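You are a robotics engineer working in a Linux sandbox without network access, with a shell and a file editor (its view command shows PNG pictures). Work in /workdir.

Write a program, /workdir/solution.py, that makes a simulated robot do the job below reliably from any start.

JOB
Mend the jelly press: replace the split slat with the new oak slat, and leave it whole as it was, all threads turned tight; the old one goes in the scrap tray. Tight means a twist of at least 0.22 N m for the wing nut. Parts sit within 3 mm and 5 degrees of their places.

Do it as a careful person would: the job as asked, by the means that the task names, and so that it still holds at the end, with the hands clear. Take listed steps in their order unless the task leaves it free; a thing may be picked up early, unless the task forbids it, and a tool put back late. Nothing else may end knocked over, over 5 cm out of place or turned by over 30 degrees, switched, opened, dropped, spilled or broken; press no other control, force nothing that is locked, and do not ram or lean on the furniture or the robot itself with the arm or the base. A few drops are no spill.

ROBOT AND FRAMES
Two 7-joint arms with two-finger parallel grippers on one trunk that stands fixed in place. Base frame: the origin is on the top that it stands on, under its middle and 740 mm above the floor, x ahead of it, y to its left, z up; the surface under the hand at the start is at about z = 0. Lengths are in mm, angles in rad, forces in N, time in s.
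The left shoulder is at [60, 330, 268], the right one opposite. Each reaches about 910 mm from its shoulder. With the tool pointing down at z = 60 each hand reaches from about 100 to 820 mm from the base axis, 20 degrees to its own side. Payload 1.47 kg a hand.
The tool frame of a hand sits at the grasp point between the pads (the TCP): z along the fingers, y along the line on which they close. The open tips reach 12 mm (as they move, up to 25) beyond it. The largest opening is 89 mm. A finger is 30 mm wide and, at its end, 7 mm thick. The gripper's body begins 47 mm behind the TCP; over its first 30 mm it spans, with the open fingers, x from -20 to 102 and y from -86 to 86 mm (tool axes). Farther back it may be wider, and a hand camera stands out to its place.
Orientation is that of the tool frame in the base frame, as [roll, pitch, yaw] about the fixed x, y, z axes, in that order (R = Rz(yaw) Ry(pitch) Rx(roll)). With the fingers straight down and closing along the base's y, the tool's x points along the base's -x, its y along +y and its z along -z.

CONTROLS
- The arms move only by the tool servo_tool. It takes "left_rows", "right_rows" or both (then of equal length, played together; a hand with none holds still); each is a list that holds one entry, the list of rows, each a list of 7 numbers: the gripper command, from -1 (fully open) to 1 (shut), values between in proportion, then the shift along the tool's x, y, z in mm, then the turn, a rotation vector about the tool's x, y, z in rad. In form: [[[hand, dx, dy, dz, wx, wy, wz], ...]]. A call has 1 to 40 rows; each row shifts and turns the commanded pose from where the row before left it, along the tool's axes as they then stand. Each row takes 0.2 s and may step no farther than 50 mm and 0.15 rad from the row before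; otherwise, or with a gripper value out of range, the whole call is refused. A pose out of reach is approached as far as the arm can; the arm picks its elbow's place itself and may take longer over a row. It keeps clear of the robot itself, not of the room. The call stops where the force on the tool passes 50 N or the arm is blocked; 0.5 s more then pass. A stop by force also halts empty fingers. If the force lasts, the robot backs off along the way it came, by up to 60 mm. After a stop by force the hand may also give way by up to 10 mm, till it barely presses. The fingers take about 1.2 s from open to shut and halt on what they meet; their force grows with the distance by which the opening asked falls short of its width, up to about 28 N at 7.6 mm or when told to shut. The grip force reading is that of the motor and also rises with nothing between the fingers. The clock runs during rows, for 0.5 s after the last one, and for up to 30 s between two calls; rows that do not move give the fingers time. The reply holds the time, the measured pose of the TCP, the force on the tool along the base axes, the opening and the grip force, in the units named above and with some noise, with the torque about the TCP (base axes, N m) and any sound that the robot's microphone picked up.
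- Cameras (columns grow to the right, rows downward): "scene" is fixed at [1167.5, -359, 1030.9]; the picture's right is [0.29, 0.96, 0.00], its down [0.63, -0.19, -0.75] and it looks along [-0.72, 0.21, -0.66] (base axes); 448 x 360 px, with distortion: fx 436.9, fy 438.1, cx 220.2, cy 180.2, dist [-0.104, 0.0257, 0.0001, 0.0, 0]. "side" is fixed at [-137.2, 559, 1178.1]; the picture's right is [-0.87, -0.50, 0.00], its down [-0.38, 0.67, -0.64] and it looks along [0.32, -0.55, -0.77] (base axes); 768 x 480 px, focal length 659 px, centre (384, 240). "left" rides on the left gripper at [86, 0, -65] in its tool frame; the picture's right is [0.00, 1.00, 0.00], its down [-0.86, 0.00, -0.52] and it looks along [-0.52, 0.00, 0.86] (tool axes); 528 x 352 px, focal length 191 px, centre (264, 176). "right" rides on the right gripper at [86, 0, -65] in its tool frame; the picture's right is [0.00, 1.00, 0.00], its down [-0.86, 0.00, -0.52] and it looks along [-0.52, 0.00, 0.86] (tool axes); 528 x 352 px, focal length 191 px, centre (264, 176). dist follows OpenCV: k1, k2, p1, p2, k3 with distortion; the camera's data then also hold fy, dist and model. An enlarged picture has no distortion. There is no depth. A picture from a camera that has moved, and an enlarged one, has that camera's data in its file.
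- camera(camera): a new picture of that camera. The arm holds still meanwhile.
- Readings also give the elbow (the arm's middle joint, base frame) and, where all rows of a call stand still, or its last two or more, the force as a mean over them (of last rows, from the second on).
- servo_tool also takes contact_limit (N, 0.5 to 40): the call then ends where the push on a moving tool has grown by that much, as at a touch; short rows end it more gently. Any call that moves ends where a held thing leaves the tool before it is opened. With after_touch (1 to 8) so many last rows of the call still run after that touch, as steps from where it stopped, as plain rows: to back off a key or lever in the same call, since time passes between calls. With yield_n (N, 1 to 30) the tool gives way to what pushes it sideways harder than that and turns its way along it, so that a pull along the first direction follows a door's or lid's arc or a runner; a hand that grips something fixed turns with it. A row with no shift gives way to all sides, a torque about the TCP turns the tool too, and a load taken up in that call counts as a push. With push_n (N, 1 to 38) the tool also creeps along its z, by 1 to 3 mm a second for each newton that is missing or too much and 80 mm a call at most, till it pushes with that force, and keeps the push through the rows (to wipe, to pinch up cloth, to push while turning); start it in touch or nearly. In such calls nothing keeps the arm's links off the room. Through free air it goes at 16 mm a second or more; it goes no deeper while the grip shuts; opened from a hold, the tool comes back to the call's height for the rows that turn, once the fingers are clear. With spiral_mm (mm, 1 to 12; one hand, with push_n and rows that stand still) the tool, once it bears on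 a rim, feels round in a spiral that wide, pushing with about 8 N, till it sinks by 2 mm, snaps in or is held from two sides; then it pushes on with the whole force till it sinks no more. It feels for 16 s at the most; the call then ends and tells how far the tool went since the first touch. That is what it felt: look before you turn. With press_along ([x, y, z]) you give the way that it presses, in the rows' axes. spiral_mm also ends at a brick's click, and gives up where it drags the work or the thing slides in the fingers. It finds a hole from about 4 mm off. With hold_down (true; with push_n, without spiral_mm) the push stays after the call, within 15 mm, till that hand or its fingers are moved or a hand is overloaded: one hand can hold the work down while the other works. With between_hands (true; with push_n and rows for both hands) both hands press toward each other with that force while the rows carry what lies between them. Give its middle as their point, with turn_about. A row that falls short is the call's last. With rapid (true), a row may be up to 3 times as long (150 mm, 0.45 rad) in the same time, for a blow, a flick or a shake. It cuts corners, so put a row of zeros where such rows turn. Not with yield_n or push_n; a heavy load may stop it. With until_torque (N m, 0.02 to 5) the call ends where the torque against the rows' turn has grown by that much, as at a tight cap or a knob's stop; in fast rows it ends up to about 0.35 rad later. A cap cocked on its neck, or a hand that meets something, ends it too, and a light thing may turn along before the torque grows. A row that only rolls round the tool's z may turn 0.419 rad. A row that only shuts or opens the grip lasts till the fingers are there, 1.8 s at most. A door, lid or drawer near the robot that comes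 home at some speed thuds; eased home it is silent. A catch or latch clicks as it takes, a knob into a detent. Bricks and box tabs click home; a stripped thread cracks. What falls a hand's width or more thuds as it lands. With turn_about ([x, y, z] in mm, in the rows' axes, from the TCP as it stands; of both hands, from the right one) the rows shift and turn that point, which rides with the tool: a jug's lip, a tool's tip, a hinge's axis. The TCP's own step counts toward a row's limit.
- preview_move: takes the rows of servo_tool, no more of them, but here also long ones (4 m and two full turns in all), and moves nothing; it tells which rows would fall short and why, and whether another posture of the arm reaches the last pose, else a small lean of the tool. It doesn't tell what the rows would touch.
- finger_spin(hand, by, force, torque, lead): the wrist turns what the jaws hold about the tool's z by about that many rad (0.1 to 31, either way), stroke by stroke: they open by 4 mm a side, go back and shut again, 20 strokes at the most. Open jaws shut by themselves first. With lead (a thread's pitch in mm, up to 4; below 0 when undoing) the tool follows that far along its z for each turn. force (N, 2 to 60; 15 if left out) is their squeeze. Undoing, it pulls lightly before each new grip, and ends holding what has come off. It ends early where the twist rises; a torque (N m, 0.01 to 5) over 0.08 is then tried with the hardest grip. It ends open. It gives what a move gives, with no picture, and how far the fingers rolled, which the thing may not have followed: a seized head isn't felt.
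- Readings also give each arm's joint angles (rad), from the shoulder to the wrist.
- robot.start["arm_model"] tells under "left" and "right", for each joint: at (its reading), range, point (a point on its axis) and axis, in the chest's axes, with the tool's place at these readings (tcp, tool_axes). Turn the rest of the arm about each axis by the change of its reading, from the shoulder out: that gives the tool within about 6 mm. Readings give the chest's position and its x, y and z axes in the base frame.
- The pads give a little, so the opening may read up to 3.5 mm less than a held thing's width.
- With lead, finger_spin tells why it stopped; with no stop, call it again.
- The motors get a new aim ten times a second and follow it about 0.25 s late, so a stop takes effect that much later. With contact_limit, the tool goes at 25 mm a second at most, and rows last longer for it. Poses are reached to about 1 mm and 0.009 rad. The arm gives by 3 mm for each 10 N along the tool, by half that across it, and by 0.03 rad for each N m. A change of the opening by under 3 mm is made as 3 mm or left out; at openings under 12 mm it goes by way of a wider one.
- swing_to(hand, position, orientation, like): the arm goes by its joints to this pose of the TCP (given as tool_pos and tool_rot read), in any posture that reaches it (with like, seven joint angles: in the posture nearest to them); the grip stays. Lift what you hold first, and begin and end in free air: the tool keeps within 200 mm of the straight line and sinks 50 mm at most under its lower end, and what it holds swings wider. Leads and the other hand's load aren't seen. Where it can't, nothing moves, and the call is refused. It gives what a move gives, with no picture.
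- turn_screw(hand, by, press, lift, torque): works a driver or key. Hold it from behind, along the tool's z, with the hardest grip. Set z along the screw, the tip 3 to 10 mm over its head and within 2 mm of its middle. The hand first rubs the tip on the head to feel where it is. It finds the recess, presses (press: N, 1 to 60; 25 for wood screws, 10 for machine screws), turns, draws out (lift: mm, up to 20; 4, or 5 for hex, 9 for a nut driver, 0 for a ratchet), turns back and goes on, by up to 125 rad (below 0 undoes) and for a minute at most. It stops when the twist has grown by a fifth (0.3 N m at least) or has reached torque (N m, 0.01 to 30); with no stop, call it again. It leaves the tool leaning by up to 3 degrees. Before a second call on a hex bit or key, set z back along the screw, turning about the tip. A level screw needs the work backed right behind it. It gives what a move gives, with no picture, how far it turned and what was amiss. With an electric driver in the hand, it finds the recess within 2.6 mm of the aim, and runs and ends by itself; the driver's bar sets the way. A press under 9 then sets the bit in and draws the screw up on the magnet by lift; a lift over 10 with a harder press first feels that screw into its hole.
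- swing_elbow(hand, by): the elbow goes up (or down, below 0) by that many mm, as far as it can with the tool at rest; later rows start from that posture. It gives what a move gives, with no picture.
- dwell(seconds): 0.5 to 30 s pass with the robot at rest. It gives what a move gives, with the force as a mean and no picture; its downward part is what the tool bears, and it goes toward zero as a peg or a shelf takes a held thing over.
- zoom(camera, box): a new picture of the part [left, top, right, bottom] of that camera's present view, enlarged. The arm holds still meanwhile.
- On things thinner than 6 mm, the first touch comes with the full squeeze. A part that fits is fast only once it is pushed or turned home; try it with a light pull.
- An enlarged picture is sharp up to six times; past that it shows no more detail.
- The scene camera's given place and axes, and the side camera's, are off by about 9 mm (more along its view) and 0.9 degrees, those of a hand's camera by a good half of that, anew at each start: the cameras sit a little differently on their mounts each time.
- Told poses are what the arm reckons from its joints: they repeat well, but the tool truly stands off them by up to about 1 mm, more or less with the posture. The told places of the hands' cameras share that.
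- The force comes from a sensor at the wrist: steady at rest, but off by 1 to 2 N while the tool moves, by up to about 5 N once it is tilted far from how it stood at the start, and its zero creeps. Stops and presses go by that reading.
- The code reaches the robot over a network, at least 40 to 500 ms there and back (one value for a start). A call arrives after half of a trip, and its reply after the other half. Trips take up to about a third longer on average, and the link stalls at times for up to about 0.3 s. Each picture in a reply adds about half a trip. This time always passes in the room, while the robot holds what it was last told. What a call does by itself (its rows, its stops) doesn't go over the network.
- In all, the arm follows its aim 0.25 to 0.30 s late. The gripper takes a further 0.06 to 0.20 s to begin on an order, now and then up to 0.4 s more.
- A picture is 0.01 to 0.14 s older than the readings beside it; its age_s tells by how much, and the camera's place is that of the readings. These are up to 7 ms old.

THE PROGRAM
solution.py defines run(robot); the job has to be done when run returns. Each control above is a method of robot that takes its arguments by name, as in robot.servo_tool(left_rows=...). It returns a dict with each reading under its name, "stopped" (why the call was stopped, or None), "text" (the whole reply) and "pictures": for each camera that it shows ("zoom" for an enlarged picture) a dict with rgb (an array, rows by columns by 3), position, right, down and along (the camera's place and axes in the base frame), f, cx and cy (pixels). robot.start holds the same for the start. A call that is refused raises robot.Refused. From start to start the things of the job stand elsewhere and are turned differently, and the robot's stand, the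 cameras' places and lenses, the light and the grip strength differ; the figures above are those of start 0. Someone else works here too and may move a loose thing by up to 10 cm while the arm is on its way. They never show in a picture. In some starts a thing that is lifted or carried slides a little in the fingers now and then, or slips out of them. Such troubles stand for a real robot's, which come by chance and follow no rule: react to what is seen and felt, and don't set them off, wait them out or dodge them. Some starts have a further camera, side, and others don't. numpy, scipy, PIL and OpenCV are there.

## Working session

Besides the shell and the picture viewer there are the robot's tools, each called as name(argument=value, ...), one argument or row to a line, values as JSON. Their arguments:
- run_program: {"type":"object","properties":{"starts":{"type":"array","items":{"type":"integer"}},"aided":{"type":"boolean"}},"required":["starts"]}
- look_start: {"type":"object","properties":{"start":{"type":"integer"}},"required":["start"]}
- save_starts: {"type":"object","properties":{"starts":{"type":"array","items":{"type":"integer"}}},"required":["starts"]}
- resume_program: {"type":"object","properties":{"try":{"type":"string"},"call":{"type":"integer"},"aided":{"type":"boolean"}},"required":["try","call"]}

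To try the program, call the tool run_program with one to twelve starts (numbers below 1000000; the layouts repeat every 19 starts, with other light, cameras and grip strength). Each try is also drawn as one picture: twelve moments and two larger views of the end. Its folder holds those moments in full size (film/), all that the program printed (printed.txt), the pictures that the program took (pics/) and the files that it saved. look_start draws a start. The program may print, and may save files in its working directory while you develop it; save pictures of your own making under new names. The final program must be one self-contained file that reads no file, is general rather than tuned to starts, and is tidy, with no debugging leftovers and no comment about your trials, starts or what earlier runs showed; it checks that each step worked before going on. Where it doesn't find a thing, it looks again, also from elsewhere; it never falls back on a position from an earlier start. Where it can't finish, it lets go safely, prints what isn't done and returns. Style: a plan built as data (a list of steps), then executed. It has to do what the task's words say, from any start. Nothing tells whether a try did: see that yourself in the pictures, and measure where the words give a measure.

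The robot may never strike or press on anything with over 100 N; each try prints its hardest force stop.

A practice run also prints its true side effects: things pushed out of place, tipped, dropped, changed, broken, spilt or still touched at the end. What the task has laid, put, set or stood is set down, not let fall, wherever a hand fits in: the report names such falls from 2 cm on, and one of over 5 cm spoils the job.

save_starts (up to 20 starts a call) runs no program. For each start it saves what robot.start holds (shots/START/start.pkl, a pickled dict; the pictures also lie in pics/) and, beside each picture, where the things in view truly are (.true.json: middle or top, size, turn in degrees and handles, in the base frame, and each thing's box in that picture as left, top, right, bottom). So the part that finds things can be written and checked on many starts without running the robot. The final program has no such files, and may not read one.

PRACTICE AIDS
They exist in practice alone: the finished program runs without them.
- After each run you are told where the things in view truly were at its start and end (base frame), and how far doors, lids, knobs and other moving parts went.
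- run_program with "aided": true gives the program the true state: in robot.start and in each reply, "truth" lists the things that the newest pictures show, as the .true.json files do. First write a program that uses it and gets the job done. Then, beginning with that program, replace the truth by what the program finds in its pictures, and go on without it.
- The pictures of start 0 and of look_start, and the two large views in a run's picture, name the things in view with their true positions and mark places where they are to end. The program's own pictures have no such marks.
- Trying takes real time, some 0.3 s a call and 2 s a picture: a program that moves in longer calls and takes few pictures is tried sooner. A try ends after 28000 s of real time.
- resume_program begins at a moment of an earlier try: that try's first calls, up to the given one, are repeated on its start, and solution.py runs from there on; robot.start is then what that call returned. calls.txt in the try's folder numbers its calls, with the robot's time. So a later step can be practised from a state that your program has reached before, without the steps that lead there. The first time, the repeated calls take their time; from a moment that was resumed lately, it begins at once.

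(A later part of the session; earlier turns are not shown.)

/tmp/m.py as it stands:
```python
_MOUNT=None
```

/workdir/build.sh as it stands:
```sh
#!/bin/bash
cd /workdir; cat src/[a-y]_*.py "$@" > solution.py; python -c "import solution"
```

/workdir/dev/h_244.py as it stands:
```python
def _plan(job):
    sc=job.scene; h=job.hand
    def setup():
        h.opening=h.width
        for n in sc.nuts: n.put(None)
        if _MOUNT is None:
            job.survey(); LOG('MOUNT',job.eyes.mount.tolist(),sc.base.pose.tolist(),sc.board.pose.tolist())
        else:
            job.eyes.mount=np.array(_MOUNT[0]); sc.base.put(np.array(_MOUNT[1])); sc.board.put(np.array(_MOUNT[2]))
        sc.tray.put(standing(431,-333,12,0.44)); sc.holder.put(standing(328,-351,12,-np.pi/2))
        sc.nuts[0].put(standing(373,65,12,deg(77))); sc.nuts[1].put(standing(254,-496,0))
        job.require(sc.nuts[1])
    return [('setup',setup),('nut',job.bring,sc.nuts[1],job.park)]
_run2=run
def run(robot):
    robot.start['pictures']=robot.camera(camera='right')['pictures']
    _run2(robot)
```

```bash
cd /workdir && ./build.sh dev/z_debug.py dev/h_244.py /tmp/m.py && sed -n 455,465p runs/059_start244/calls.txt | cut -c1-200; cat dev/z_debug.py
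```

```text
455 782.7 s preview_move
456 784.1 s servo_tool
457 786.0 s servo_tool
458 788.0 s servo_tool
459 792.2 s servo_tool
460 792.4 s zoom
461 794.2 s servo_tool
462 794.4 s zoom
463 799.7 s servo_tool
464 800.0 s zoom
465 813.2 s servo_tool


# ---- development hooks
import time as _time, pickle as _pickle, sys as _sys
np.set_printoptions(precision=2,suppress=True,linewidth=250)
_log=open('log.txt','w'); _N=[0]; _J=[None]
def LOG(*a):
    _log.write('%4d '%_N[0]+' '.join(map(str,a))+'\n'); _log.flush()
def _pp(T): return '%s y%.2f t%.2f'%(T[:3,3],np.degrees(yaw_of(T)),np.degrees(tilt_of(T)))
class _Robot:
    def __init__(s,r): s._r=r; s.start=r.start; s.Refused=r.Refused; s.truth=r.start.get('truth')
    def __getattr__(s,n):
        f=getattr(s._r,n)
        def call(**k):
            _N[0]+=1; r=f(**k)
            if r.get('truth'): s.truth=r['truth']
            if n=='servo_tool' and 'right_rows' in k:
                o={a:b for a,b in k.items() if 'rows' not in a}; rows=k['right_rows'][0]
                extra=[l for l in r['text'].split('\n') if not l.startswith(('stopped','left_','right_','chest','clock','left joints','right joints','head'))]
                LOG('   t%.0f'%r['clock'],'n%d'%len(rows),'g%.2f'%rows[0][0],np.array(r['right_tool_pos']),'J',np.array(r['right_joint angles']),'F',r['right_wrist_force'],'Tz',r['right_ft_torque'][2],'w',r['right_grip_width'],o or '',(r['stopped'] or '')[:90],extra or '')
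            elif n=='preview_move': LOG('   preview',r['text'][:200])
            return r
        return call
def _draw(pictures,shape,pose,others,tag):
    for i,p in enumerate(pictures[:2]):
        im=np.clip(p.rgb,0,255).astype(np.uint8).copy(); idx=p.outline(shape,pose,others,700)
        if len(idx):
            pts,px,nr=p.trace(shape,pose,idx); w=p.edges_near(px,nr,max(.4*p.scale_at(pts.mean(0)),1))[1]
            for q,ww in zip(px,w): cv2.circle(im,tuple(np.round(q*16).astype(int)),12,(0,255,0) if ww else (0,200,255),-1,cv2.LINE_AA,4)
        cv2.putText(im,'%d %s'%(_N[0],tag),(3,15),0,.5,(255,255,0),1)
        cv2.imwrite('fit_%04d_%d.jpg'%(_N[0],i),im[...,::-1])
_best_fit=best_fit
def best_fit(pictures,shape,found,play,step,others=(),colour=None,tries=6):
    t0=_time.time(); f=_best_fit(pictures,shape,found,play,step,others,colour,tries)
    fr=_sys._getframe(1); th=fr.f_locals.get('thing'); tag='%s %s %.2f/%.2f'%(fr.f_code.co_name,th.name if th else '',f.share,f.weakest)
    d=f.pose[:3,3]-th.pose[:3,3] if th and th.local is not None else ''
    if fr.f_code.co_name=='search_fallen':
        for t in _J[0].robot.truth or ():
            if 'centre' in t and t['name'].split()[-1]==th.name.split()[-1] and (t['name']!='oak slat' or t['centre'][2]!=68): LOG('      NOW',t['name'],t['centre'],t['yaw'],t['tilt'])
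        LOG('      mid',moved(f.pose,th.kind.shape.middle))
    LOG('FIT',tag,f.count,'col %.2f'%colour_share(pictures,shape,f.pose,colour,others)[0] if colour and f.count else '',_pp(f.pose),'d',d,'%.1fs'%(_time.time()-t0))
    if f.count: _draw(pictures,shape,f.pose,others,tag)
    return f
import copyreg as _cr, io as _io, base64 as _b64
_KINDS={k:v for k,v in globals().items() if isinstance(v,Kind)}
class _P(_pickle.Pickler):
    def persistent_id(s,o):
        if isinstance(o,_Robot): return 'robot'
        if isinstance(o,Kind): return next(k for k,v in _KINDS.items() if v is o)
        if isinstance(o,type) and o.__name__ in globals() and globals()[o.__name__] is o: return 'C:'+o.__name__
class _U(_pickle.Unpickler):
    def persistent_load(s,p): return s.robot if p=='robot' else globals()[p[2:]] if p[:2]=='C:' else _KINDS[p]
_RESUME=None
_plan=plan
def plan(job):
    _J[0]=job; out=[]; first=0
    if _RESUME:
        u=_U(_io.BytesIO(_b64.b64decode(_RESUME))); u.robot=job.robot; first,n,d,nuts=u.load(); view=job.eyes.view
        job.__dict__.update(d); job.eyes.view=view; job.hand.reply=job.robot.start; _N[0]+=n
    for i,(name,action,*args) in enumerate(_plan(job)):
        def step(*a,i=i,name=name,action=action):
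            LOG('=== STEP',i,name); _STEP[0]=i; _SEED[0]=int(abs(job.robot.start['right_tool_pos'][0])*1000+job.robot.start['pictures']['right']['rgb'].sum()%1000)
            view,r1,r2=job.eyes.view,job.hand.reply,job.idle_hand.reply; job.eyes.view=job.hand.reply=job.idle_hand.reply=None
            with open('state_%02d_call%d.pkl'%(i,_N[0]),'wb') as f: _P(f).dump((i,_N[0],job.__dict__,None))
            job.eyes.view,job.hand.reply,job.idle_hand.reply=view,r1,r2
            action(*a)
            for t in job.robot.truth or ():
                if 'centre' in t and (t['name']!='oak slat' or t['tilt']):
                    key=(t['name'],tuple(t['centre']),t['yaw'],t['tilt'])
                    if key not in _SEEN: _SEEN.add(key); LOG('      TRUE',*key)
        if i>=first: out.append((name,step,*args))
    return out
_SEEN=set()
_run=run
def run(robot):
    r=_Robot(robot)
    if _RESUME:
        a=r.dwell(seconds=0.5); r.start=dict(a); r.start['pictures']=r.camera(camera='right')['pictures']
    try: _run(r)
    except Exception:
        import traceback; LOG(traceback.format_exc()); raise
    LOG('=== END')

_DROPS={}; _SHIFTS={}; _STEP=[None]; _SEED=[0]
_bring=Job.bring
def bring(self,thing,deliver):
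    sh=_SHIFTS.pop(_STEP[0],None)
    if sh:
        th=getattr(self.scene,sh[0]) if sh[0] else thing; rng=np.random.default_rng(_SEED[0]+_STEP[0]); a=rng.uniform(0,6.28)
        th.put(self.scene.grounded(shift(*(sh[1]*np.array([np.cos(a),np.sin(a)])))@th.pose@turn(z=rng.uniform(-.3,.3)))); LOG('INJECT belief shift',th.name,_pp(th.pose))
    return _bring(self,thing,deliver)
Job.bring=bring
_cross=Job.cross
def cross(self,goal):
    h=self.hand
    if self.held and _STEP[0] in _DROPS and span(h.aim,goal)>40:
        fr=_DROPS.pop(_STEP[0]); poses=self.route(goal)
        if fr is None: fr=np.random.default_rng(_SEED[0]+_STEP[0]+_N[0]).uniform(.1,1.)
        k=min(len(poses),max(1,int(round(fr*len(poses))))); rows=h.rows(h.aim,poses[:k+1])[:38]
        rows[-1][0]=rows[-2][0]=-.4; rows.append([-.4]+[0]*6)
        h.reply=self.robot.servo_tool(right_rows=[rows]); h.aim=h.pose; LOG('INJECT drop',self.held.name,_pp(self.held.pose))
        h.play([h.aim])
    return _cross(self,goal)
Job.cross=cross
_print=print
def print(*a): LOG('PRINT',*a); _print(*a)
_swing=Hand.swing
def swing(self,goal):
    LOG('SWING drift %.2f'%self.drift,self.reading('joint angles'),_pp(self.pose)); _swing(self,goal); LOG('   swung',self.reading('joint angles'),_pp(self.pose),self.reply['stopped'],self.reply['clock'])
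Hand.swing=swing
```

resume_program(
  try="059_start244",
  call=460,
  aided=true,
)

```text
start 244: the program ran to its end; ended at 1000 s after 114 calls; force stops 0; side effects: none; picture: runs/060_start244/film.png
truly, at the start (base frame, mm): jelly press base middle [391.0, -127.0, 109.0], turned -101.0 degrees; oak slat middle [328.0, -351.0, 52.0], turned -90.0 degrees; oak slat middle [350.0, -146.0, 68.0], turned -65.0 degrees; oak slat middle [369.0, -167.0, 68.0], turned -29.0 degrees; oak slat middle [423.0, -161.0, 68.0], turned 43.0 degrees; oak slat middle [436.0, -136.0, 68.0], turned 79.0 degrees; oak slat middle [433.0, -107.0, 68.0], turned 115.0 degrees; oak slat middle [414.0, -87.0, 68.0], turned 151.0 degrees; oak slat middle [386.0, -81.0, 68.0], turned -173.0 degrees; oak slat middle [360.0, -93.0, 68.0], turned -137.0 degrees; cage hoop middle [391.0, -127.0, 104.0], turned -101.0 degrees; filling collar middle [391.0, -127.0, 123.0], turned -101.0 degrees; press yoke middle [391.0, -127.0, 183.0], turned -101.0 degrees; wing nut middle [408.0, -41.0, 202.0], turned -101.0 degrees; wing nut middle [374.0, -212.0, 202.0], turned -101.0 degrees; split slat middle [346.0, -118.0, 68.0], turned -101.0 degrees
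truly, at the end (base frame, mm): jelly press base middle [392.0, -127.0, 109.0], turned -101.0 degrees; oak slat middle [346.0, -118.0, 68.0], turned -101.0 degrees; oak slat middle [350.0, -146.0, 68.0], turned -65.0 degrees; oak slat middle [423.0, -161.0, 68.0], turned 43.0 degrees; oak slat middle [437.0, -136.0, 68.0], turned 79.0 degrees; oak slat middle [434.0, -108.0, 68.0], turned 115.0 degrees; oak slat middle [414.0, -87.0, 68.0], turned 151.0 degrees; oak slat middle [386.0, -82.0, 68.0], turned -173.0 degrees; oak slat middle [361.0, -93.0, 68.0], turned -137.0 degrees; cage hoop middle [392.0, -127.0, 104.0], turned -101.0 degrees; filling collar middle [392.0, -127.0, 123.0], turned -100.0 degrees; press yoke middle [393.0, -127.0, 183.0], turned -101.0 degrees; wing nut middle [373.0, 65.0, 23.0], turned 77.0 degrees; wing nut middle [269.0, -561.0, 11.0], turned -115.0 degrees; split slat middle [441.0, -342.0, 27.0], turned 147.0 degrees; scrap tray inside top [432.0, -332.0, 16.0], turned -65.0 degrees
```

```bash
cd /workdir && cut -c1-260 runs/060_start244/log.txt
```

```text
   0 === STEP 0 setup
   2    t796 n1 g-1.00 [ 287.7 -472.4  299.9] J [-0.53 -0.73 -0.02  2.45 -0.01  1.42  0.01] F [0.2, -0.4, 0.0] Tz 0.02 w 88.7   
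   3    t797 n1 g-1.00 [ 287.5 -472.4  329.8] J [-0.53 -0.72 -0.02  2.36 -0.01  1.5   0.02] F [-0.7, -0.4, 0.1] Tz 0.01 w 88.7   
   4    t804 n29 g-1.00 [299.2  80.4 428.7] J [ 0.69  0.07  0.37  1.39 -0.02  1.7  -2.39] F [0.0, -0.2, -0.1] Tz 0.01 w 88.7   
   6    t805 n1 g-1.00 [299.1  80.2 428.5] J [ 0.69  0.07  0.37  1.39 -0.02  1.7  -2.38] F [-0.1, -0.4, 0.1] Tz 0.02 w 88.7   
   7    t808 n9 g-1.00 [ 299.8 -259.5  429.6] J [ 0.37 -0.68 -0.04  2.04 -0.03  1.79 -2.36] F [0.2, 0.0, 0.1] Tz 0.02 w 88.7   
   8 FIT find_board  0.63/0.59 549  [ 381.15 -147.22   -0.  ] y-89.93 t0.00 d  0.2s
   8 FIT search press 0.35/0.30 1609 col 0.70 [ 391.32 -117.76   12.  ] y78.83 t0.00 d  0.9s
   9    t816 n9 g-1.00 [ 390.9 -117.1  319.1] J [ 0.49 -0.29  0.07  2.08  0.02  1.36 -2.37] F [0.4, -0.5, 0.7] Tz 0.02 w 88.7   
  10 FIT calibrate  0.68/0.66 672  [ 384.58 -121.91   19.82] y-101.70 t0.67 d  0.2s
  11    t820 n14 g-1.00 [ 390.  -117.3  318.6] J [ 0.3  -0.3   0.24  2.08  0.07  1.36 -0.86] F [-0.2, -0.3, 0.2] Tz 0.02 w 88.7   
  12 FIT calibrate  0.70/0.68 526  [ 397.91 -120.05   20.29] y-101.25 t0.55 d  0.2s
  13    t825 n14 g-1.00 [ 390.5 -117.7  318.6] J [ 0.04 -0.33  0.45  2.07  0.14  1.37  0.67] F [0.0, -0.2, 0.2] Tz 0.01 w 88.7   
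  14 FIT calibrate  0.66/0.65 664  [ 399.49 -133.65   19.48] y-101.52 t0.78 d  0.2s
  15    t829 n14 g-1.00 [ 390.4 -117.3  318.5] J [-0.2  -0.38  0.64  2.07  0.23  1.39  2.15] F [0.3, -0.1, 0.2] Tz 0.02 w 88.7   
  16 FIT calibrate  0.68/0.63 493  [ 386.26 -135.06   19.65] y-101.59 t0.99 d  0.2s
  16 FIT find_board  0.96/0.95 480  [ 385.58 -151.5    -0.  ] y-89.52 t0.00 d  0.3s
  16 MOUNT [[0.9998859117091845, 0.013967355775928428, -0.005751220576651731, -0.41013984988795105], [-0.01398923670855677, 0.9998949930386615, -0.0037820830935915315, 4.6594114359040235], [0.00569779095831268, 0.0038621067882055856, 0.9999763093740526, 11.642
  17    t835 n17 g-1.00 [ 254.6 -496.6  300.2] J [-0.15 -0.85 -0.36  2.47 -0.28  1.5   0.32] F [0.0, -0.5, 0.0] Tz 0.02 w 88.7   
  18 FIT fit_near second wing nut 0.00/0.00 0  [0. 0. 0.] y0.00 t0.00 d [-254.  496.    0.] 0.0s
  18 FIT fit_near second wing nut 0.25/0.22 173 col 0.42 [ 253.87 -493.66   -0.03] y-20.75 t0.02 d [-0.13  2.34 -0.03] 0.1s
  19    t838 n3 g-1.00 [ 254.6 -496.5  300.2] J [-0.15 -0.85 -0.36  2.47 -0.28  1.5   0.33] F [-0.1, -0.4, -0.1] Tz 0.01 w 88.7   
  21    t843 n22 g-1.00 [ 254.9 -496.7  300. ] J [ 0.59 -1.23 -0.68  2.4  -0.66  1.82 -1.76] F [0.1, -0.1, 0.4] Tz 0.01 w 88.7   
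  22       NOW wing nut [373.0, 65.0, 23.0] 77.0 0
  22       NOW wing nut [254.0, -496.0, 8.0] -85.0 119
  22       mid [ 253.8  -496.09    8.17]
  22 FIT search_fallen second wing nut 0.56/0.50 361 col 0.31 [ 263.75 -495.27   12.78] y-84.42 t114.79 d [ 9.75  0.73 12.78] 1.3s
  23    t852 n5 g-1.00 [ 257.3 -496.4  220.7] J [ 0.54 -1.32 -0.83  2.61 -0.8   1.69 -1.75] F [0.3, -0.5, 0.4] Tz 0.01 w 88.7   
  25    t856 n14 g-1.00 [ 257.4 -496.6  220.4] J [ 0.19 -1.03 -0.69  2.66 -0.58  1.42 -0.42] F [0.1, -0.3, 0.1] Tz 0.01 w 88.7   
  26       NOW wing nut [373.0, 65.0, 23.0] 77.0 0
  26       NOW wing nut [254.0, -496.0, 8.0] -85.0 119
  26       mid [ 254.21 -496.23    8.43]
  26 FIT search_fallen second wing nut 0.89/0.85 348 col 0.50 [ 263.75 -495.4    13.84] y-85.26 t119.44 d [ 9.75  0.6  13.84] 1.5s
  26       TRUE jelly press base (392.0, -127.0, 109.0) -101.0 0
  26       TRUE cage hoop (392.0, -127.0, 104.0) -101.0 0
  26       TRUE filling collar (392.0, -127.0, 123.0) -100.0 0
  26       TRUE press yoke (393.0, -127.0, 183.0) -101.0 0
  26       TRUE wing nut (373.0, 65.0, 23.0) 77.0 0
  26       TRUE wing nut (254.0, -496.0, 8.0) -85.0 119
  26       TRUE split slat (441.0, -342.0, 27.0) 147.0 90
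  26 === STEP 1 nut
  27    t862 n1 g1.00 [ 257.4 -496.6  220.3] J [ 0.19 -1.03 -0.69  2.66 -0.58  1.42 -0.42] F [0.0, -0.4, 0.0] Tz 0.01 w 0.0   
  28    t865 n11 g1.00 [ 258.9 -497.6   66.9] J [-0.01 -0.54 -0.83  2.94 -0.65  0.7   0.54] F [0.2, -0.4, 0.1] Tz 0.01 w 0.0   
  29    t867 n2 g1.00 [ 259.  -497.4   56.7] J [ 0.   -0.49 -0.86  2.94 -0.65  0.64  0.54] F [0.1, -0.4, 0.6] Tz 0.01 w 0.0 {'contact_limit': 8}  
  30    t870 n24 g1.00 [ 259.5 -497.2   44.1] J [ 0.03 -0.41 -0.89  2.95 -0.65  0.56  0.53] F [0.0, -0.3, 0.7] Tz 0.02 w 0.0 {'contact_limit': 2} stopped in row 16 (right hand): the force on the tool changed by as much as was asked; the 
  31    t872 n12 g1.00 [ 259.9 -497.4   44. ] J [ 0.03 -0.41 -0.89  2.95 -0.65  0.56  0.53] F [-0.1, -0.1, 0.7] Tz 0.01 w 0.0 {'contact_limit': 2} stopped in row 3 (right hand): the force on the tool changed by as much as was asked; the  
  32    t876 n19 g1.00 [ 245.5 -550.8   33.3] J [ 0.08 -0.27 -1.08  2.87 -0.56  0.47  0.31] F [0.5, 0.0, 0.1] Tz 0.01 w 0.0 {'push_n': 3}  
  33    t877 n1 g1.00 [ 245.2 -550.4   72.2] J [-0.04 -0.47 -0.94  2.85 -0.63  0.69  0.36] F [0.3, -0.6, -0.1] Tz 0.01 w 0.0   
  34    t879 n1 g0.28 [ 245.1 -550.7   72.7] J [-0.04 -0.47 -0.94  2.84 -0.62  0.69  0.36] F [-0.2, -0.6, 0.4] Tz 0.01 w 32.0   
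  35    t882 n10 g0.28 [ 242.5 -549.4  299.9] J [-0.12 -0.82 -0.52  2.4  -0.38  1.49  0.41] F [0.2, -0.5, 0.0] Tz 0.01 w 32.0   
  36 FIT fit_near second wing nut 0.00/0.00 0  [0. 0. 0.] y0.00 t0.00 d [-249.52  548.53  -13.84] 0.0s
  36 FIT fit_near second wing nut 0.00/0.00 0  [0. 0. 0.] y0.00 t0.00 d [-249.52  548.53  -13.84] 0.1s
  37    t883 n3 g0.28 [ 239.5 -549.3  300. ] J [-0.12 -0.83 -0.52  2.4  -0.38  1.49  0.41] F [0.0, -0.3, 0.3] Tz 0.01 w 32.0   
  39    t889 n22 g0.28 [ 239.1 -549.6  299.5] J [ 0.56 -1.28 -0.76  2.34 -0.76  1.87 -1.7 ] F [-0.1, -0.4, 0.4] Tz 0.01 w 32.0   
  40       NOW wing nut [373.0, 65.0, 23.0] 77.0 0
  40       NOW wing nut [250.0, -499.0, 8.0] -90.0 95
  40       mid [ 249.31 -499.56   10.  ]
  40 FIT search_fallen second wing nut 0.67/0.60 324 col 0.76 [ 260.31 -499.53    9.83] y-90.04 t89.11 d [10.79 49.   -4.  ] 1.3s
  41    t898 n6 g0.28 [ 252.1 -499.4  219.3] J [ 0.56 -1.38 -0.84  2.62 -0.83  1.74 -1.71] F [0.0, -0.4, 0.3] Tz 0.02 w 32.0   
  43    t902 n14 g0.28 [ 251.6 -500.1  219.9] J [ 0.22 -1.08 -0.72  2.65 -0.62  1.46 -0.37] F [0.3, -0.3, 0.5] Tz 0.02 w 32.0   
  44       NOW wing nut [373.0, 65.0, 23.0] 77.0 0
  44       NOW wing nut [250.0, -499.0, 8.0] -90.0 95
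  44       mid [ 250.18 -499.01    8.73]
  44 FIT search_fallen second wing nut 0.79/0.74 315 col 0.72 [ 261.14 -499.24    9.61] y-90.07 t94.59 d [11.63 49.29 -4.23] 1.5s
  45    preview every row is in reach
  46    t908 n1 g0.24 [ 251.8 -500.1  219.8] J [ 0.22 -1.08 -0.72  2.65 -0.62  1.46 -0.38] F [0.3, -0.4, 0.5] Tz 0.01 w 34.7   
  47    t911 n12 g0.24 [ 249.  -498.4   67.7] J [ 0.38 -1.23 -1.31  2.89 -1.23  1.29 -1.43] F [0.0, 0.0, 0.7] Tz 0.01 w 34.7   
  48    t912 n1 g0.24 [ 249.1 -498.5   68.2] J [ 0.38 -1.23 -1.31  2.89 -1.23  1.29 -1.43] F [0.2, 0.0, 0.6] Tz 0.01 w 34.7   
  49 FIT fit_near second wing nut 0.90/0.87 126 col 0.60 [ 261.33 -500.41    6.78] y-90.07 t94.10 d [ 0.19 -1.16 -2.83] 0.0s
  50    t913 n1 g0.24 [ 249.2 -498.6   45.1] J [ 0.42 -1.19 -1.41  2.9  -1.34  1.24 -1.39] F [0.1, -0.2, 0.3] Tz 0.01 w 34.7   
  51    t914 n1 g0.24 [ 250.1 -499.8   45.3] J [ 0.42 -1.19 -1.41  2.9  -1.35  1.24 -1.38] F [0.3, -0.6, 0.4] Tz 0.0 w 34.7   
  52    t916 n7 g0.24 [ 250.  -500.3   25. ] J [ 0.46 -1.16 -1.51  2.89 -1.44  1.19 -1.34] F [-0.1, -0.6, 0.7] Tz 0.02 w 35.4 {'contact_limit': 5}  
  53    t918 n1 g0.37 [ 249.9 -500.2   25.4] J [ 0.46 -1.16 -1.51  2.89 -1.43  1.19 -1.34] F [-0.2, -0.1, 1.8] Tz 0.02 w 27.9   
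  54    t919 n9 g0.37 [ 250.  -500.4   25.5] J [ 0.46 -1.16 -1.51  2.89 -1.43  1.19 -1.34] F [0.3, -1.0, 0.8] Tz 0.01 w 27.9 {'contact_limit': 2} stopped in row 3 (right hand): the force on the tool changed by as much as was asked; the  
  55    t920 n1 g1.00 [ 250.  -500.3   25.8] J [ 0.46 -1.16 -1.5   2.89 -1.43  1.19 -1.35] F [-0.2, -0.1, 1.3] Tz 0.02 w 22.4   
  56    t922 n7 g1.00 [ 249.9 -500.1   53.2] J [ 0.41 -1.18 -1.37  2.9  -1.31  1.24 -1.38] F [0.0, -0.4, -0.2] Tz 0.01 w 22.4 {'contact_limit': 15}  
  57    preview every row is in reach
  58    preview every row is in reach
  59    t925 n5 g1.00 [ 258.6 -561.3   48.1] J [ 0.56 -1.13 -1.48  2.68 -1.28  1.28 -1.48] F [0.2, -0.1, -0.1] Tz 0.01 w 22.4   
  60 FIT measure_held second wing nut 0.80/0.69 112  [ 268.52 -560.57   29.97] y-91.46 t89.41 d [-0.27  0.29  1.62] 0.1s
  61    t926 n1 g1.00 [ 258.4 -561.1   46.5] J [ 0.55 -1.13 -1.48  2.7  -1.32  1.27 -1.46] F [0.1, -0.5, 0.0] Tz 0.01 w 22.4 {'contact_limit': 8}  
  62    t930 n18 g1.00 [ 258.6 -561.8   26.8] J [ 0.58 -1.12 -1.56  2.7  -1.38  1.22 -1.44] F [0.0, -0.3, 0.6] Tz 0.01 w 22.4 {'contact_limit': 3.0} stopped in row 17 (right hand): the force on the tool changed by as much as was asked; the 
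  63    t932 n4 g1.00 [ 258.5 -561.5   26.8] J [ 0.58 -1.11 -1.56  2.7  -1.38  1.22 -1.44] F [0.3, 0.1, 1.0] Tz 0.01 w 22.4 {'contact_limit': 3.0} stopped in row 3 (right hand): the force on the tool changed by as much as was asked; the  
  64    t933 n1 g0.36 [ 258.5 -561.7   26.8] J [ 0.58 -1.11 -1.56  2.7  -1.38  1.22 -1.44] F [0.3, -0.2, 0.3] Tz 0.01 w 28.6   
  65    t934 n1 g0.24 [ 258.5 -561.7   26.7] J [ 0.58 -1.11 -1.56  2.7  -1.38  1.22 -1.44] F [0.3, -0.2, 0.3] Tz 0.01 w 33.7   
  66    t935 n3 g0.24 [ 259.6 -560.5   56.7] J [ 0.54 -1.11 -1.44  2.7  -1.27  1.27 -1.47] F [0.1, -0.3, 0.2] Tz 0.0 w 33.7   
  67    t936 n1 g0.24 [ 259.7 -560.5   77. ] J [ 0.51 -1.11 -1.36  2.69 -1.21  1.31 -1.5 ] F [0.4, -0.1, 0.0] Tz 0.0 w 33.7   
  68 FIT fit_near second wing nut 0.90/0.87 167 col 0.71 [ 268.58 -562.59    6.01] y-91.60 t93.36 d [ 0.58 -1.75 -2.93] 0.0s
  69    preview every row is in reach
  70    t938 n1 g-0.12 [ 259.6 -560.5   76.5] J [ 0.51 -1.11 -1.36  2.69 -1.21  1.31 -1.5 ] F [0.3, 0.0, -0.1] Tz 0.01 w 49.6   
  71    t943 n21 g-0.12 [ 212.9 -560.3   61.1] J [-0.49 -1.4  -2.03  2.97 -1.17  0.67 -1.1 ] F [0.2, -0.6, -0.1] Tz 0.08 w 49.6   
  72    t945 n3 g-0.12 [ 212.6 -561.2   49.5] J [-0.45 -1.39 -2.08  2.96 -1.21  0.64 -1.11] F [0.0, -0.7, 0.5] Tz 0.09 w 49.6 {'contact_limit': 8}  
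  73 FIT fit_near second wing nut 0.75/0.69 169 col 0.84 [ 269.36 -561.74    9.39] y-95.13 t94.18 d [0.78 0.85 3.38] 0.0s
  74    t946 n1 g-0.12 [ 229.3 -556.3   40.2] J [-0.38 -1.35 -2.24  2.98 -1.44  0.46 -0.98] F [0.1, -0.4, 0.0] Tz 0.06 w 49.6   
  75    t948 n7 g-0.12 [ 244.4 -558.7   28.8] J [-0.27 -1.41 -2.3   2.92 -1.61  0.43 -0.84] F [0.2, -0.5, 0.1] Tz 0.07 w 49.6 {'contact_limit': 5}  
  76    t950 n1 g0.03 [ 244.4 -558.7   28.9] J [-0.27 -1.41 -2.3   2.92 -1.61  0.43 -0.84] F [0.2, -0.5, 0.1] Tz 0.07 w 43.5   
  77    t952 n9 g0.03 [ 245.1 -559.    27. ] J [-0.26 -1.41 -2.3   2.92 -1.62  0.43 -0.83] F [0.0, -0.6, 0.7] Tz 0.06 w 43.5 {'contact_limit': 2} stopped in row 6 (right hand): the force on the tool changed by as much as was asked; the  
  78    t953 n1 g1.00 [ 245.1 -558.6   27.3] J [-0.27 -1.41 -2.32  2.92 -1.62  0.42 -0.84] F [-0.2, -0.2, 0.6] Tz 0.07 w 38.1   
  79    t955 n7 g1.00 [ 243.9 -558.4   54.8] J [-0.33 -1.37 -2.2   2.98 -1.5   0.45 -0.86] F [0.3, -0.2, -0.4] Tz 0.02 w 38.1 {'contact_limit': 15}  
  80    preview every row is in reach
  81    preview every row is in reach
  82    t960 n15 g1.00 [ 288.8 -561.8   48.5] J [ 1.43 -0.84 -1.91  2.16 -0.88  1.63  0.2 ] F [0.3, -0.2, -0.2] Tz -0.01 w 38.1   
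  83 FIT measure_held second wing nut 0.86/0.83 145  [ 267.68 -559.29   26.66] y-111.94 t3.53 d [-1.64  0.78  1.32] 0.1s
  84    t961 n2 g1.00 [ 291.1 -562.8   41.2] J [ 1.51 -0.85 -1.96  2.13 -0.9   1.66  0.24] F [0.0, -0.4, -0.1] Tz -0.04 w 38.1 {'contact_limit': 8}  
  85    t964 n18 g1.00 [ 291.  -562.3   29.2] J [ 1.53 -0.88 -1.99  2.13 -0.92  1.65  0.26] F [0.2, -0.5, 1.0] Tz -0.03 w 38.1 {'contact_limit': 3.0} stopped in row 10 (right hand): the force on the tool changed by as much as was asked; the 
  86    t965 n10 g1.00 [ 291.2 -562.3   29.2] J [ 1.53 -0.88 -1.99  2.13 -0.92  1.65  0.26] F [0.2, -0.3, 1.1] Tz -0.03 w 38.1 {'contact_limit': 3.0} stopped in row 3 (right hand): the force on the tool changed by as much as was asked; the  
  87    t967 n1 g0.01 [ 290.5 -561.5   29.1] J [ 1.53 -0.88 -1.99  2.12 -0.92  1.66  0.25] F [0.0, -0.5, 0.3] Tz -0.04 w 44.5   
  88    t968 n1 g-0.12 [ 290.5 -561.5   29.1] J [ 1.53 -0.88 -1.99  2.12 -0.92  1.66  0.25] F [0.0, -0.5, 0.3] Tz -0.04 w 49.6   
  89    t969 n3 g-0.12 [ 310.8 -562.7   51. ] J [ 1.57 -0.87 -1.97  2.05 -0.87  1.71  0.24] F [0.1, -0.4, 0.3] Tz -0.03 w 49.6   
  90    t970 n1 g-0.12 [ 310.1 -563.    71. ] J [ 1.54 -0.83 -1.93  2.05 -0.84  1.73  0.22] F [0.0, -0.2, 0.2] Tz -0.02 w 49.6   
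  91 FIT fit_near second wing nut 0.86/0.82 176 col 0.71 [ 268.99 -562.21    0.56] y-114.54 t0.07 d [-0.02 -1.71  0.56] 0.0s
  92    preview every row is in reach
  93    t972 n1 g0.28 [ 310.2 -563.1   70.7] J [ 1.55 -0.84 -1.93  2.05 -0.84  1.74  0.22] F [0.1, -0.3, 0.2] Tz -0.03 w 31.6   
  94    t976 n17 g0.28 [ 268.3 -562.2   72.8] J [ 0.53 -1.2  -1.4   2.67 -1.24  1.32 -1.09] F [0.0, -0.4, 0.5] Tz 0.01 w 31.6   
  95    t977 n1 g0.28 [ 268.4 -562.2   72.8] J [ 0.53 -1.2  -1.4   2.67 -1.24  1.32 -1.09] F [0.0, -0.3, 0.6] Tz 0.01 w 31.6   
  96 FIT fit_near second wing nut 0.86/0.78 150 col 0.69 [ 270.23 -562.56   -0.12] y-115.33 t0.02 d [ 1.24 -0.35 -0.12] 0.0s
  97    t979 n1 g0.28 [ 269.7 -561.8   51.6] J [ 0.56 -1.2  -1.48  2.68 -1.31  1.28 -1.06] F [0.1, -0.4, 0.2] Tz 0.02 w 31.6   
  98    t980 n1 g0.28 [ 270.2 -562.5   51.7] J [ 0.55 -1.2  -1.48  2.68 -1.32  1.28 -1.05] F [-0.2, -0.4, 0.0] Tz 0.01 w 31.6   
  99    t982 n9 g0.28 [ 270.7 -562.4   27.1] J [ 0.58 -1.19 -1.58  2.68 -1.4   1.23 -1.03] F [-0.2, -0.5, 0.1] Tz 0.02 w 31.6 {'contact_limit': 5}  
 100    t984 n1 g1.00 [ 270.5 -562.5   27.5] J [ 0.58 -1.19 -1.57  2.68 -1.4   1.23 -1.03] F [-0.3, -0.5, 0.4] Tz 0.02 w 17.3   
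 101    t986 n7 g1.00 [ 270.1 -562.2   55.3] J [ 0.55 -1.2  -1.47  2.68 -1.31  1.28 -1.05] F [0.2, -0.3, -0.2] Tz 0.0 w 17.3 {'contact_limit': 15}  
 102    preview every row is in reach
 103    t988 n3 g1.00 [ 269.2 -560.6   47.4] J [ 0.55 -1.19 -1.49  2.69 -1.33  1.27 -1.04] F [0.1, -0.4, 0.0] Tz 0.01 w 17.3   
 104 FIT measure_held second wing nut 0.81/0.74 122  [ 269.17 -560.78   19.19] y-115.52 t1.59 d [ 0.07 -0.04 -0.59] 0.1s
 105    t989 n2 g1.00 [ 268.1 -560.9   40. ] J [ 0.52 -1.21 -1.53  2.71 -1.38  1.23 -1.05] F [0.0, -0.4, 0.0] Tz 0.02 w 17.3 {'contact_limit': 8}  
 106    t992 n12 g1.00 [ 268.4 -561.2   27.8] J [ 0.54 -1.2  -1.58  2.71 -1.42  1.21 -1.04] F [0.1, -0.5, 0.7] Tz 0.02 w 17.3 {'contact_limit': 3.0} stopped in row 10 (right hand): the force on the tool changed by as much as was asked; the 
 107    t993 n4 g1.00 [ 268.4 -561.    27.8] J [ 0.54 -1.2  -1.58  2.71 -1.42  1.2  -1.04] F [0.2, -0.5, 0.6] Tz 0.02 w 17.3 {'contact_limit': 3.0} stopped in row 2 (right hand): the force on the tool changed by as much as was asked; the  
 108    t994 n1 g0.48 [ 268.4 -561.    27.8] J [ 0.54 -1.2  -1.58  2.71 -1.42  1.2  -1.04] F [0.1, -0.2, 0.3] Tz 0.02 w 23.1   
 109    t996 n1 g0.28 [ 268.4 -561.1   27.7] J [ 0.54 -1.2  -1.58  2.71 -1.42  1.2  -1.04] F [0.1, -0.4, 0.3] Tz 0.01 w 32.0   
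 110    t997 n3 g0.28 [ 267.6 -559.9   57.3] J [ 0.5  -1.2  -1.46  2.71 -1.31  1.25 -1.07] F [0.4, -0.6, 0.0] Tz 0.01 w 32.0   
 111    t998 n1 g0.28 [ 268.3 -560.    77.7] J [ 0.48 -1.21 -1.38  2.7  -1.24  1.29 -1.08] F [0.3, -0.5, 0.1] Tz 0.01 w 32.0   
 112 FIT fit_near second wing nut 0.86/0.78 150 col 0.71 [ 269.65 -560.66   -0.07] y-115.42 t0.03 d [ 0.65 -0.17 -0.07] 0.0s
 112       TRUE wing nut (269.0, -561.0, 11.0) -115.0 0
 113    t1000 n7 g0.28 [ 269.4 -559.9  330.2] J [ 0.54 -1.09 -0.77  2.22 -0.68  1.78 -1.18] F [0.0, -0.2, 0.5] Tz 0.02 w 32.0   
 113 === END
```

View /workdir/runs/060_start244/film.png

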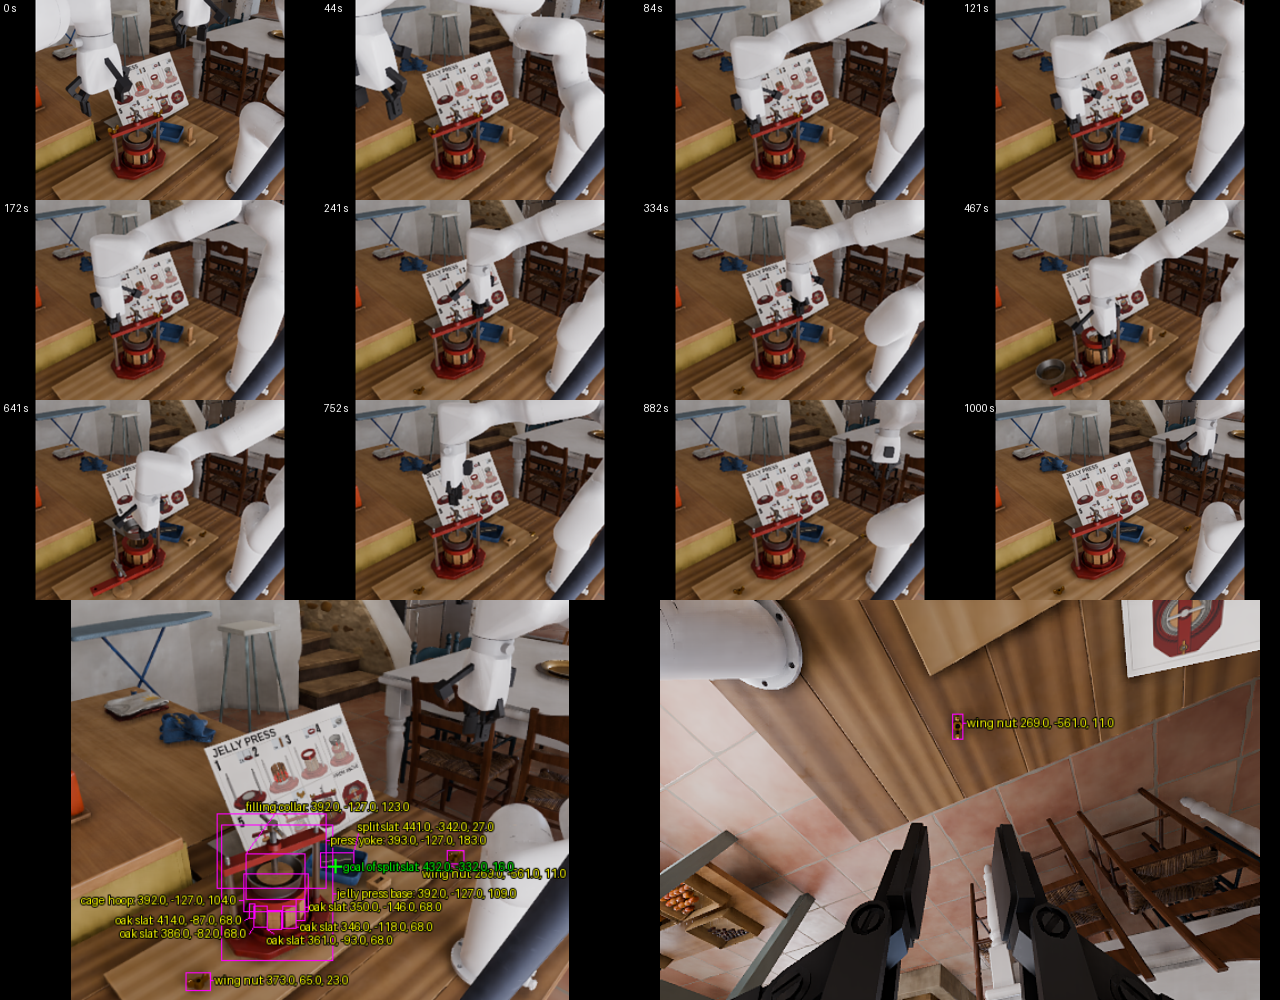

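```bash
cd /workdir && ./build.sh && python dev/lint.py && cp solution.py clean_061.py && cp -r src src_061 && wc solution.py
```

```text
 1846 10273 89854 solution.py
```

run_program(
  starts=[248,249,250,251,252,253,254,255,256,257,258,259],
)

```text
start 248: the program crashed; ended at 41 s after 21 calls; force stops 0; side effects: none; picture: runs/061_start248/film.png
truly, at the start (base frame, mm): jelly press base middle [375.0, -82.0, 109.0], turned -113.0 degrees; oak slat middle [311.0, -332.0, 52.0], turned -89.0 degrees; oak slat middle [331.0, -93.0, 68.0], turned -77.0 degrees; oak slat middle [345.0, -117.0, 68.0], turned -41.0 degrees; oak slat middle [371.0, -128.0, 68.0], turned -5.0 degrees; oak slat middle [399.0, -122.0, 68.0], turned 31.0 degrees; oak slat middle [418.0, -100.0, 68.0], turned 67.0 degrees; oak slat middle [420.0, -72.0, 68.0], turned 103.0 degrees; oak slat middle [406.0, -48.0, 68.0], turned 139.0 degrees; oak slat middle [379.0, -36.0, 68.0], turned 175.0 degrees; oak slat middle [352.0, -43.0, 68.0], turned -149.0 degrees; cage hoop middle [375.0, -82.0, 104.0], turned -113.0 degrees; filling collar middle [375.0, -82.0, 123.0], turned -113.0 degrees; press yoke middle [375.0, -82.0, 183.0], turned -113.0 degrees; wing nut middle [410.0, -2.0, 202.0], turned -113.0 degrees; wing nut middle [341.0, -162.0, 202.0], turned -113.0 degrees
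truly, at the end (base frame, mm): jelly press base middle [375.0, -82.0, 109.0], turned -113.0 degrees; oak slat middle [311.0, -332.0, 52.0], turned -89.0 degrees; oak slat middle [331.0, -93.0, 68.0], turned -77.0 degrees; oak slat middle [371.0, -128.0, 68.0], turned -5.0 degrees; oak slat middle [399.0, -122.0, 68.0], turned 31.0 degrees; oak slat middle [418.0, -100.0, 68.0], turned 67.0 degrees; oak slat middle [420.0, -72.0, 68.0], turned 103.0 degrees; oak slat middle [406.0, -48.0, 68.0], turned 139.0 degrees; oak slat middle [379.0, -36.0, 68.0], turned 175.0 degrees; oak slat middle [352.0, -43.0, 68.0], turned -149.0 degrees; cage hoop middle [375.0, -82.0, 104.0], turned -113.0 degrees; filling collar middle [375.0, -82.0, 123.0], turned -113.0 degrees; press yoke middle [375.0, -82.0, 183.0], turned -113.0 degrees; wing nut middle [410.0, -2.0, 202.0], turned -113.0 degrees; wing nut middle [341.0, -162.0, 202.0], turned -113.0 degrees; split slat middle [333.0, -64.0, 68.0], turned -113.0 degrees
Traceback (most recent call last):
  File "solution.py", line 1842, in run
    action(*arguments)
    ~~~~~~^^^^^^^^^^^^
  File "solution.py", line 1300, in find_tray
    fit = self.search(scene.tray, self.overview(round_), places, 8)
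  File "solution.py", line 1160, in search
    found = self.candidates(thing, shape, pictures, places, step)
  File "solution.py", line 1154, in candidates
    found += scan(pictures, shape, poses, spots - origin, step, thing.kind.colour)
             ~~~~^^^^^^^^^^^^^^^^^^^^^^^^^^^^^^^^^^^^^^^^^^^^^^^^^^^^^^^^^^^^^^^^^
  File "solution.py", line 592, in scan
    offsets = places[colour_share(pictures, shape, pose, colour, (), places, 80) > 0.2] if colour else places
                     ~~~~~~~~~~~~^^^^^^^^^^^^^^^^^^^^^^^^^^^^^^^^^^^^^^^^^^^^^^^
  File "solution.py", line 583, in colour_share
    matches = np.hstack([picture.sample(picture.mask(colour), picture.surface(shape, pose, others, count), offsets)
                         ~~~~~~~~~~~~~~^^^^^^^^^^^^^^^^^^^^^^^^^^^^^^^^^^^^^^^^^^^^^^^^^^^^^^^^^^^^^^^^^^^^^^^^^^^^
  File "solution.py", line 426, in sample
    return cv2.remap(layers.reshape(-1, width), columns, rows + np.float32(layer * height), cv2.INTER_NEAREST)
           ~~~~~~~~~^^^^^^^^^^^^^^^^^^^^^^^^^^^^^^^^^^^^^^^^^^^^^^^^^^^^^^^^^^^^^^^^^^^^^^^^^^^^^^^^^^^^^^^^^^
cv2.error: OpenCV(4.12.0) /io/opencv/modules/imgproc/src/imgwarp.cpp:1703: error: (-215:Assertion failed) !_map1.empty() in function 'remap'

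start 249: the program crashed; ended at 42 s after 21 calls; force stops 0; side effects: none; picture: runs/061_start249/film.png
truly, at the start (base frame, mm): jelly press base middle [289.0, -9.0, 109.0], turned -111.0 degrees; oak slat middle [196.0, -220.0, 52.0], turned -94.0 degrees; oak slat middle [245.0, -21.0, 68.0], turned -75.0 degrees; oak slat middle [286.0, -55.0, 68.0], turned -3.0 degrees; oak slat middle [314.0, -48.0, 68.0], turned 33.0 degrees; oak slat middle [332.0, -26.0, 68.0], turned 69.0 degrees; oak slat middle [334.0, 3.0, 68.0], turned 105.0 degrees; oak slat middle [318.0, 26.0, 68.0], turned 141.0 degrees; oak slat middle [292.0, 37.0, 68.0], turned 177.0 degrees; oak slat middle [264.0, 30.0, 68.0], turned -147.0 degrees; cage hoop middle [289.0, -9.0, 104.0], turned -111.0 degrees; filling collar middle [289.0, -9.0, 123.0], turned -111.0 degrees; press yoke middle [289.0, -9.0, 183.0], turned -111.0 degrees; wing nut middle [321.0, 72.0, 202.0], turned -111.0 degrees; wing nut middle [257.0, -90.0, 202.0], turned -111.0 degrees; split slat middle [246.0, 8.0, 68.0], turned -111.0 degrees
truly, at the end (base frame, mm): jelly press base middle [289.0, -9.0, 109.0], turned -111.0 degrees; oak slat middle [196.0, -220.0, 52.0], turned -94.0 degrees; oak slat middle [245.0, -21.0, 68.0], turned -75.0 degrees; oak slat middle [287.0, -55.0, 68.0], turned -3.0 degrees; oak slat middle [314.0, -48.0, 68.0], turned 33.0 degrees; oak slat middle [332.0, -26.0, 68.0], turned 69.0 degrees; oak slat middle [334.0, 3.0, 68.0], turned 105.0 degrees; oak slat middle [318.0, 27.0, 68.0], turned 141.0 degrees; oak slat middle [292.0, 37.0, 68.0], turned 177.0 degrees; oak slat middle [264.0, 30.0, 68.0], turned -147.0 degrees; cage hoop middle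 [289.0, -9.0, 104.0], turned -111.0 degrees; filling collar middle [289.0, -9.0, 123.0], turned -111.0 degrees; press yoke middle [289.0, -9.0, 183.0], turned -111.0 degrees; wing nut middle [321.0, 72.0, 202.0], turned -111.0 degrees; wing nut middle [258.0, -90.0, 202.0], turned -111.0 degrees; split slat middle [246.0, 8.0, 68.0], turned -111.0 degrees
Traceback (most recent call last):
  File "solution.py", line 1842, in run
    action(*arguments)
    ~~~~~~^^^^^^^^^^^^
  File "solution.py", line 1300, in find_tray
    fit = self.search(scene.tray, self.overview(round_), places, 8)
  File "solution.py", line 1160, in search
    found = self.candidates(thing, shape, pictures, places, step)
  File "solution.py", line 1154, in candidates
    found += scan(pictures, shape, poses, spots - origin, step, thing.kind.colour)
             ~~~~^^^^^^^^^^^^^^^^^^^^^^^^^^^^^^^^^^^^^^^^^^^^^^^^^^^^^^^^^^^^^^^^^
  File "solution.py", line 592, in scan
    offsets = places[colour_share(pictures, shape, pose, colour, (), places, 80) > 0.2] if colour else places
                     ~~~~~~~~~~~~^^^^^^^^^^^^^^^^^^^^^^^^^^^^^^^^^^^^^^^^^^^^^^^
  File "solution.py", line 583, in colour_share
    matches = np.hstack([picture.sample(picture.mask(colour), picture.surface(shape, pose, others, count), offsets)
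                         ~~~~~~~~~~~~~~^^^^^^^^^^^^^^^^^^^^^^^^^^^^^^^^^^^^^^^^^^^^^^^^^^^^^^^^^^^^^^^^^^^^^^^^^^^^
  File "solution.py", line 426, in sample
    return cv2.remap(layers.reshape(-1, width), columns, rows + np.float32(layer * height), cv2.INTER_NEAREST)
           ~~~~~~~~~^^^^^^^^^^^^^^^^^^^^^^^^^^^^^^^^^^^^^^^^^^^^^^^^^^^^^^^^^^^^^^^^^^^^^^^^^^^^^^^^^^^^^^^^^^
cv2.error: OpenCV(4.12.0) /io/opencv/modules/imgproc/src/imgwarp.cpp:1703: error: (-215:Assertion failed) !_map1.empty() in function 'remap'

start 250: the program crashed; ended at 42 s after 21 calls; force stops 0; side effects: none; picture: runs/061_start250/film.png
truly, at the start (base frame, mm): jelly press base middle [278.0, 91.0, 109.0], turned -72.0 degrees; oak slat middle [207.0, -158.0, 52.0], turned -90.0 degrees; oak slat middle [250.0, 54.0, 68.0], turned -36.0 degrees; oak slat middle [277.0, 45.0, 68.0], turned 0.0 degrees; oak slat middle [305.0, 54.0, 68.0], turned 36.0 degrees; oak slat middle [321.0, 77.0, 68.0], turned 72.0 degrees; oak slat middle [322.0, 105.0, 68.0], turned 108.0 degrees; oak slat middle [305.0, 128.0, 68.0], turned 144.0 degrees; oak slat middle [278.0, 137.0, 68.0], turned 180.0 degrees; oak slat middle [251.0, 129.0, 68.0], turned -144.0 degrees; oak slat middle [234.0, 106.0, 68.0], turned -108.0 degrees; cage hoop middle [278.0, 91.0, 104.0], turned -72.0 degrees; filling collar middle [278.0, 91.0, 123.0], turned -72.0 degrees; press yoke middle [278.0, 91.0, 183.0], turned -72.0 degrees; wing nut middle [252.0, 174.0, 202.0], turned -72.0 degrees; wing nut middle [304.0, 8.0, 202.0], turned -72.0 degrees
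truly, at the end (base frame, mm): jelly press base middle [278.0, 91.0, 109.0], turned -72.0 degrees; oak slat middle [207.0, -158.0, 52.0], turned -90.0 degrees; oak slat middle [250.0, 54.0, 68.0], turned -36.0 degrees; oak slat middle [305.0, 54.0, 68.0], turned 36.0 degrees; oak slat middle [321.0, 77.0, 68.0], turned 72.0 degrees; oak slat middle [322.0, 105.0, 68.0], turned 108.0 degrees; oak slat middle [305.0, 128.0, 68.0], turned 144.0 degrees; oak slat middle [278.0, 137.0, 68.0], turned 180.0 degrees; oak slat middle [251.0, 129.0, 68.0], turned -144.0 degrees; oak slat middle [234.0, 106.0, 68.0], turned -108.0 degrees; cage hoop middle [278.0, 91.0, 104.0], turned -72.0 degrees; filling collar middle [278.0, 91.0, 123.0], turned -72.0 degrees; press yoke middle [278.0, 91.0, 183.0], turned -72.0 degrees; wing nut middle [252.0, 174.0, 202.0], turned -72.0 degrees; wing nut middle [304.0, 8.0, 202.0], turned -72.0 degrees; split slat middle [234.0, 77.0, 68.0], turned -72.0 degrees
Traceback (most recent call last):
  File "solution.py", line 1842, in run
    action(*arguments)
    ~~~~~~^^^^^^^^^^^^
  File "solution.py", line 1300, in find_tray
    fit = self.search(scene.tray, self.overview(round_), places, 8)
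  File "solution.py", line 1160, in search
    found = self.candidates(thing, shape, pictures, places, step)
  File "solution.py", line 1154, in candidates
    found += scan(pictures, shape, poses, spots - origin, step, thing.kind.colour)
             ~~~~^^^^^^^^^^^^^^^^^^^^^^^^^^^^^^^^^^^^^^^^^^^^^^^^^^^^^^^^^^^^^^^^^
  File "solution.py", line 592, in scan
    offsets = places[colour_share(pictures, shape, pose, colour, (), places, 80) > 0.2] if colour else places
                     ~~~~~~~~~~~~^^^^^^^^^^^^^^^^^^^^^^^^^^^^^^^^^^^^^^^^^^^^^^^
  File "solution.py", line 583, in colour_share
    matches = np.hstack([picture.sample(picture.mask(colour), picture.surface(shape, pose, others, count), offsets)
                         ~~~~~~~~~~~~~~^^^^^^^^^^^^^^^^^^^^^^^^^^^^^^^^^^^^^^^^^^^^^^^^^^^^^^^^^^^^^^^^^^^^^^^^^^^^
  File "solution.py", line 426, in sample
    return cv2.remap(layers.reshape(-1, width), columns, rows + np.float32(layer * height), cv2.INTER_NEAREST)
           ~~~~~~~~~^^^^^^^^^^^^^^^^^^^^^^^^^^^^^^^^^^^^^^^^^^^^^^^^^^^^^^^^^^^^^^^^^^^^^^^^^^^^^^^^^^^^^^^^^^
cv2.error: OpenCV(4.12.0) /io/opencv/modules/imgproc/src/imgwarp.cpp:1703: error: (-215:Assertion failed) !_map1.empty() in function 'remap'

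start 251: the program crashed; ended at 48 s after 21 calls; force stops 0; side effects: none; picture: runs/061_start251/film.png
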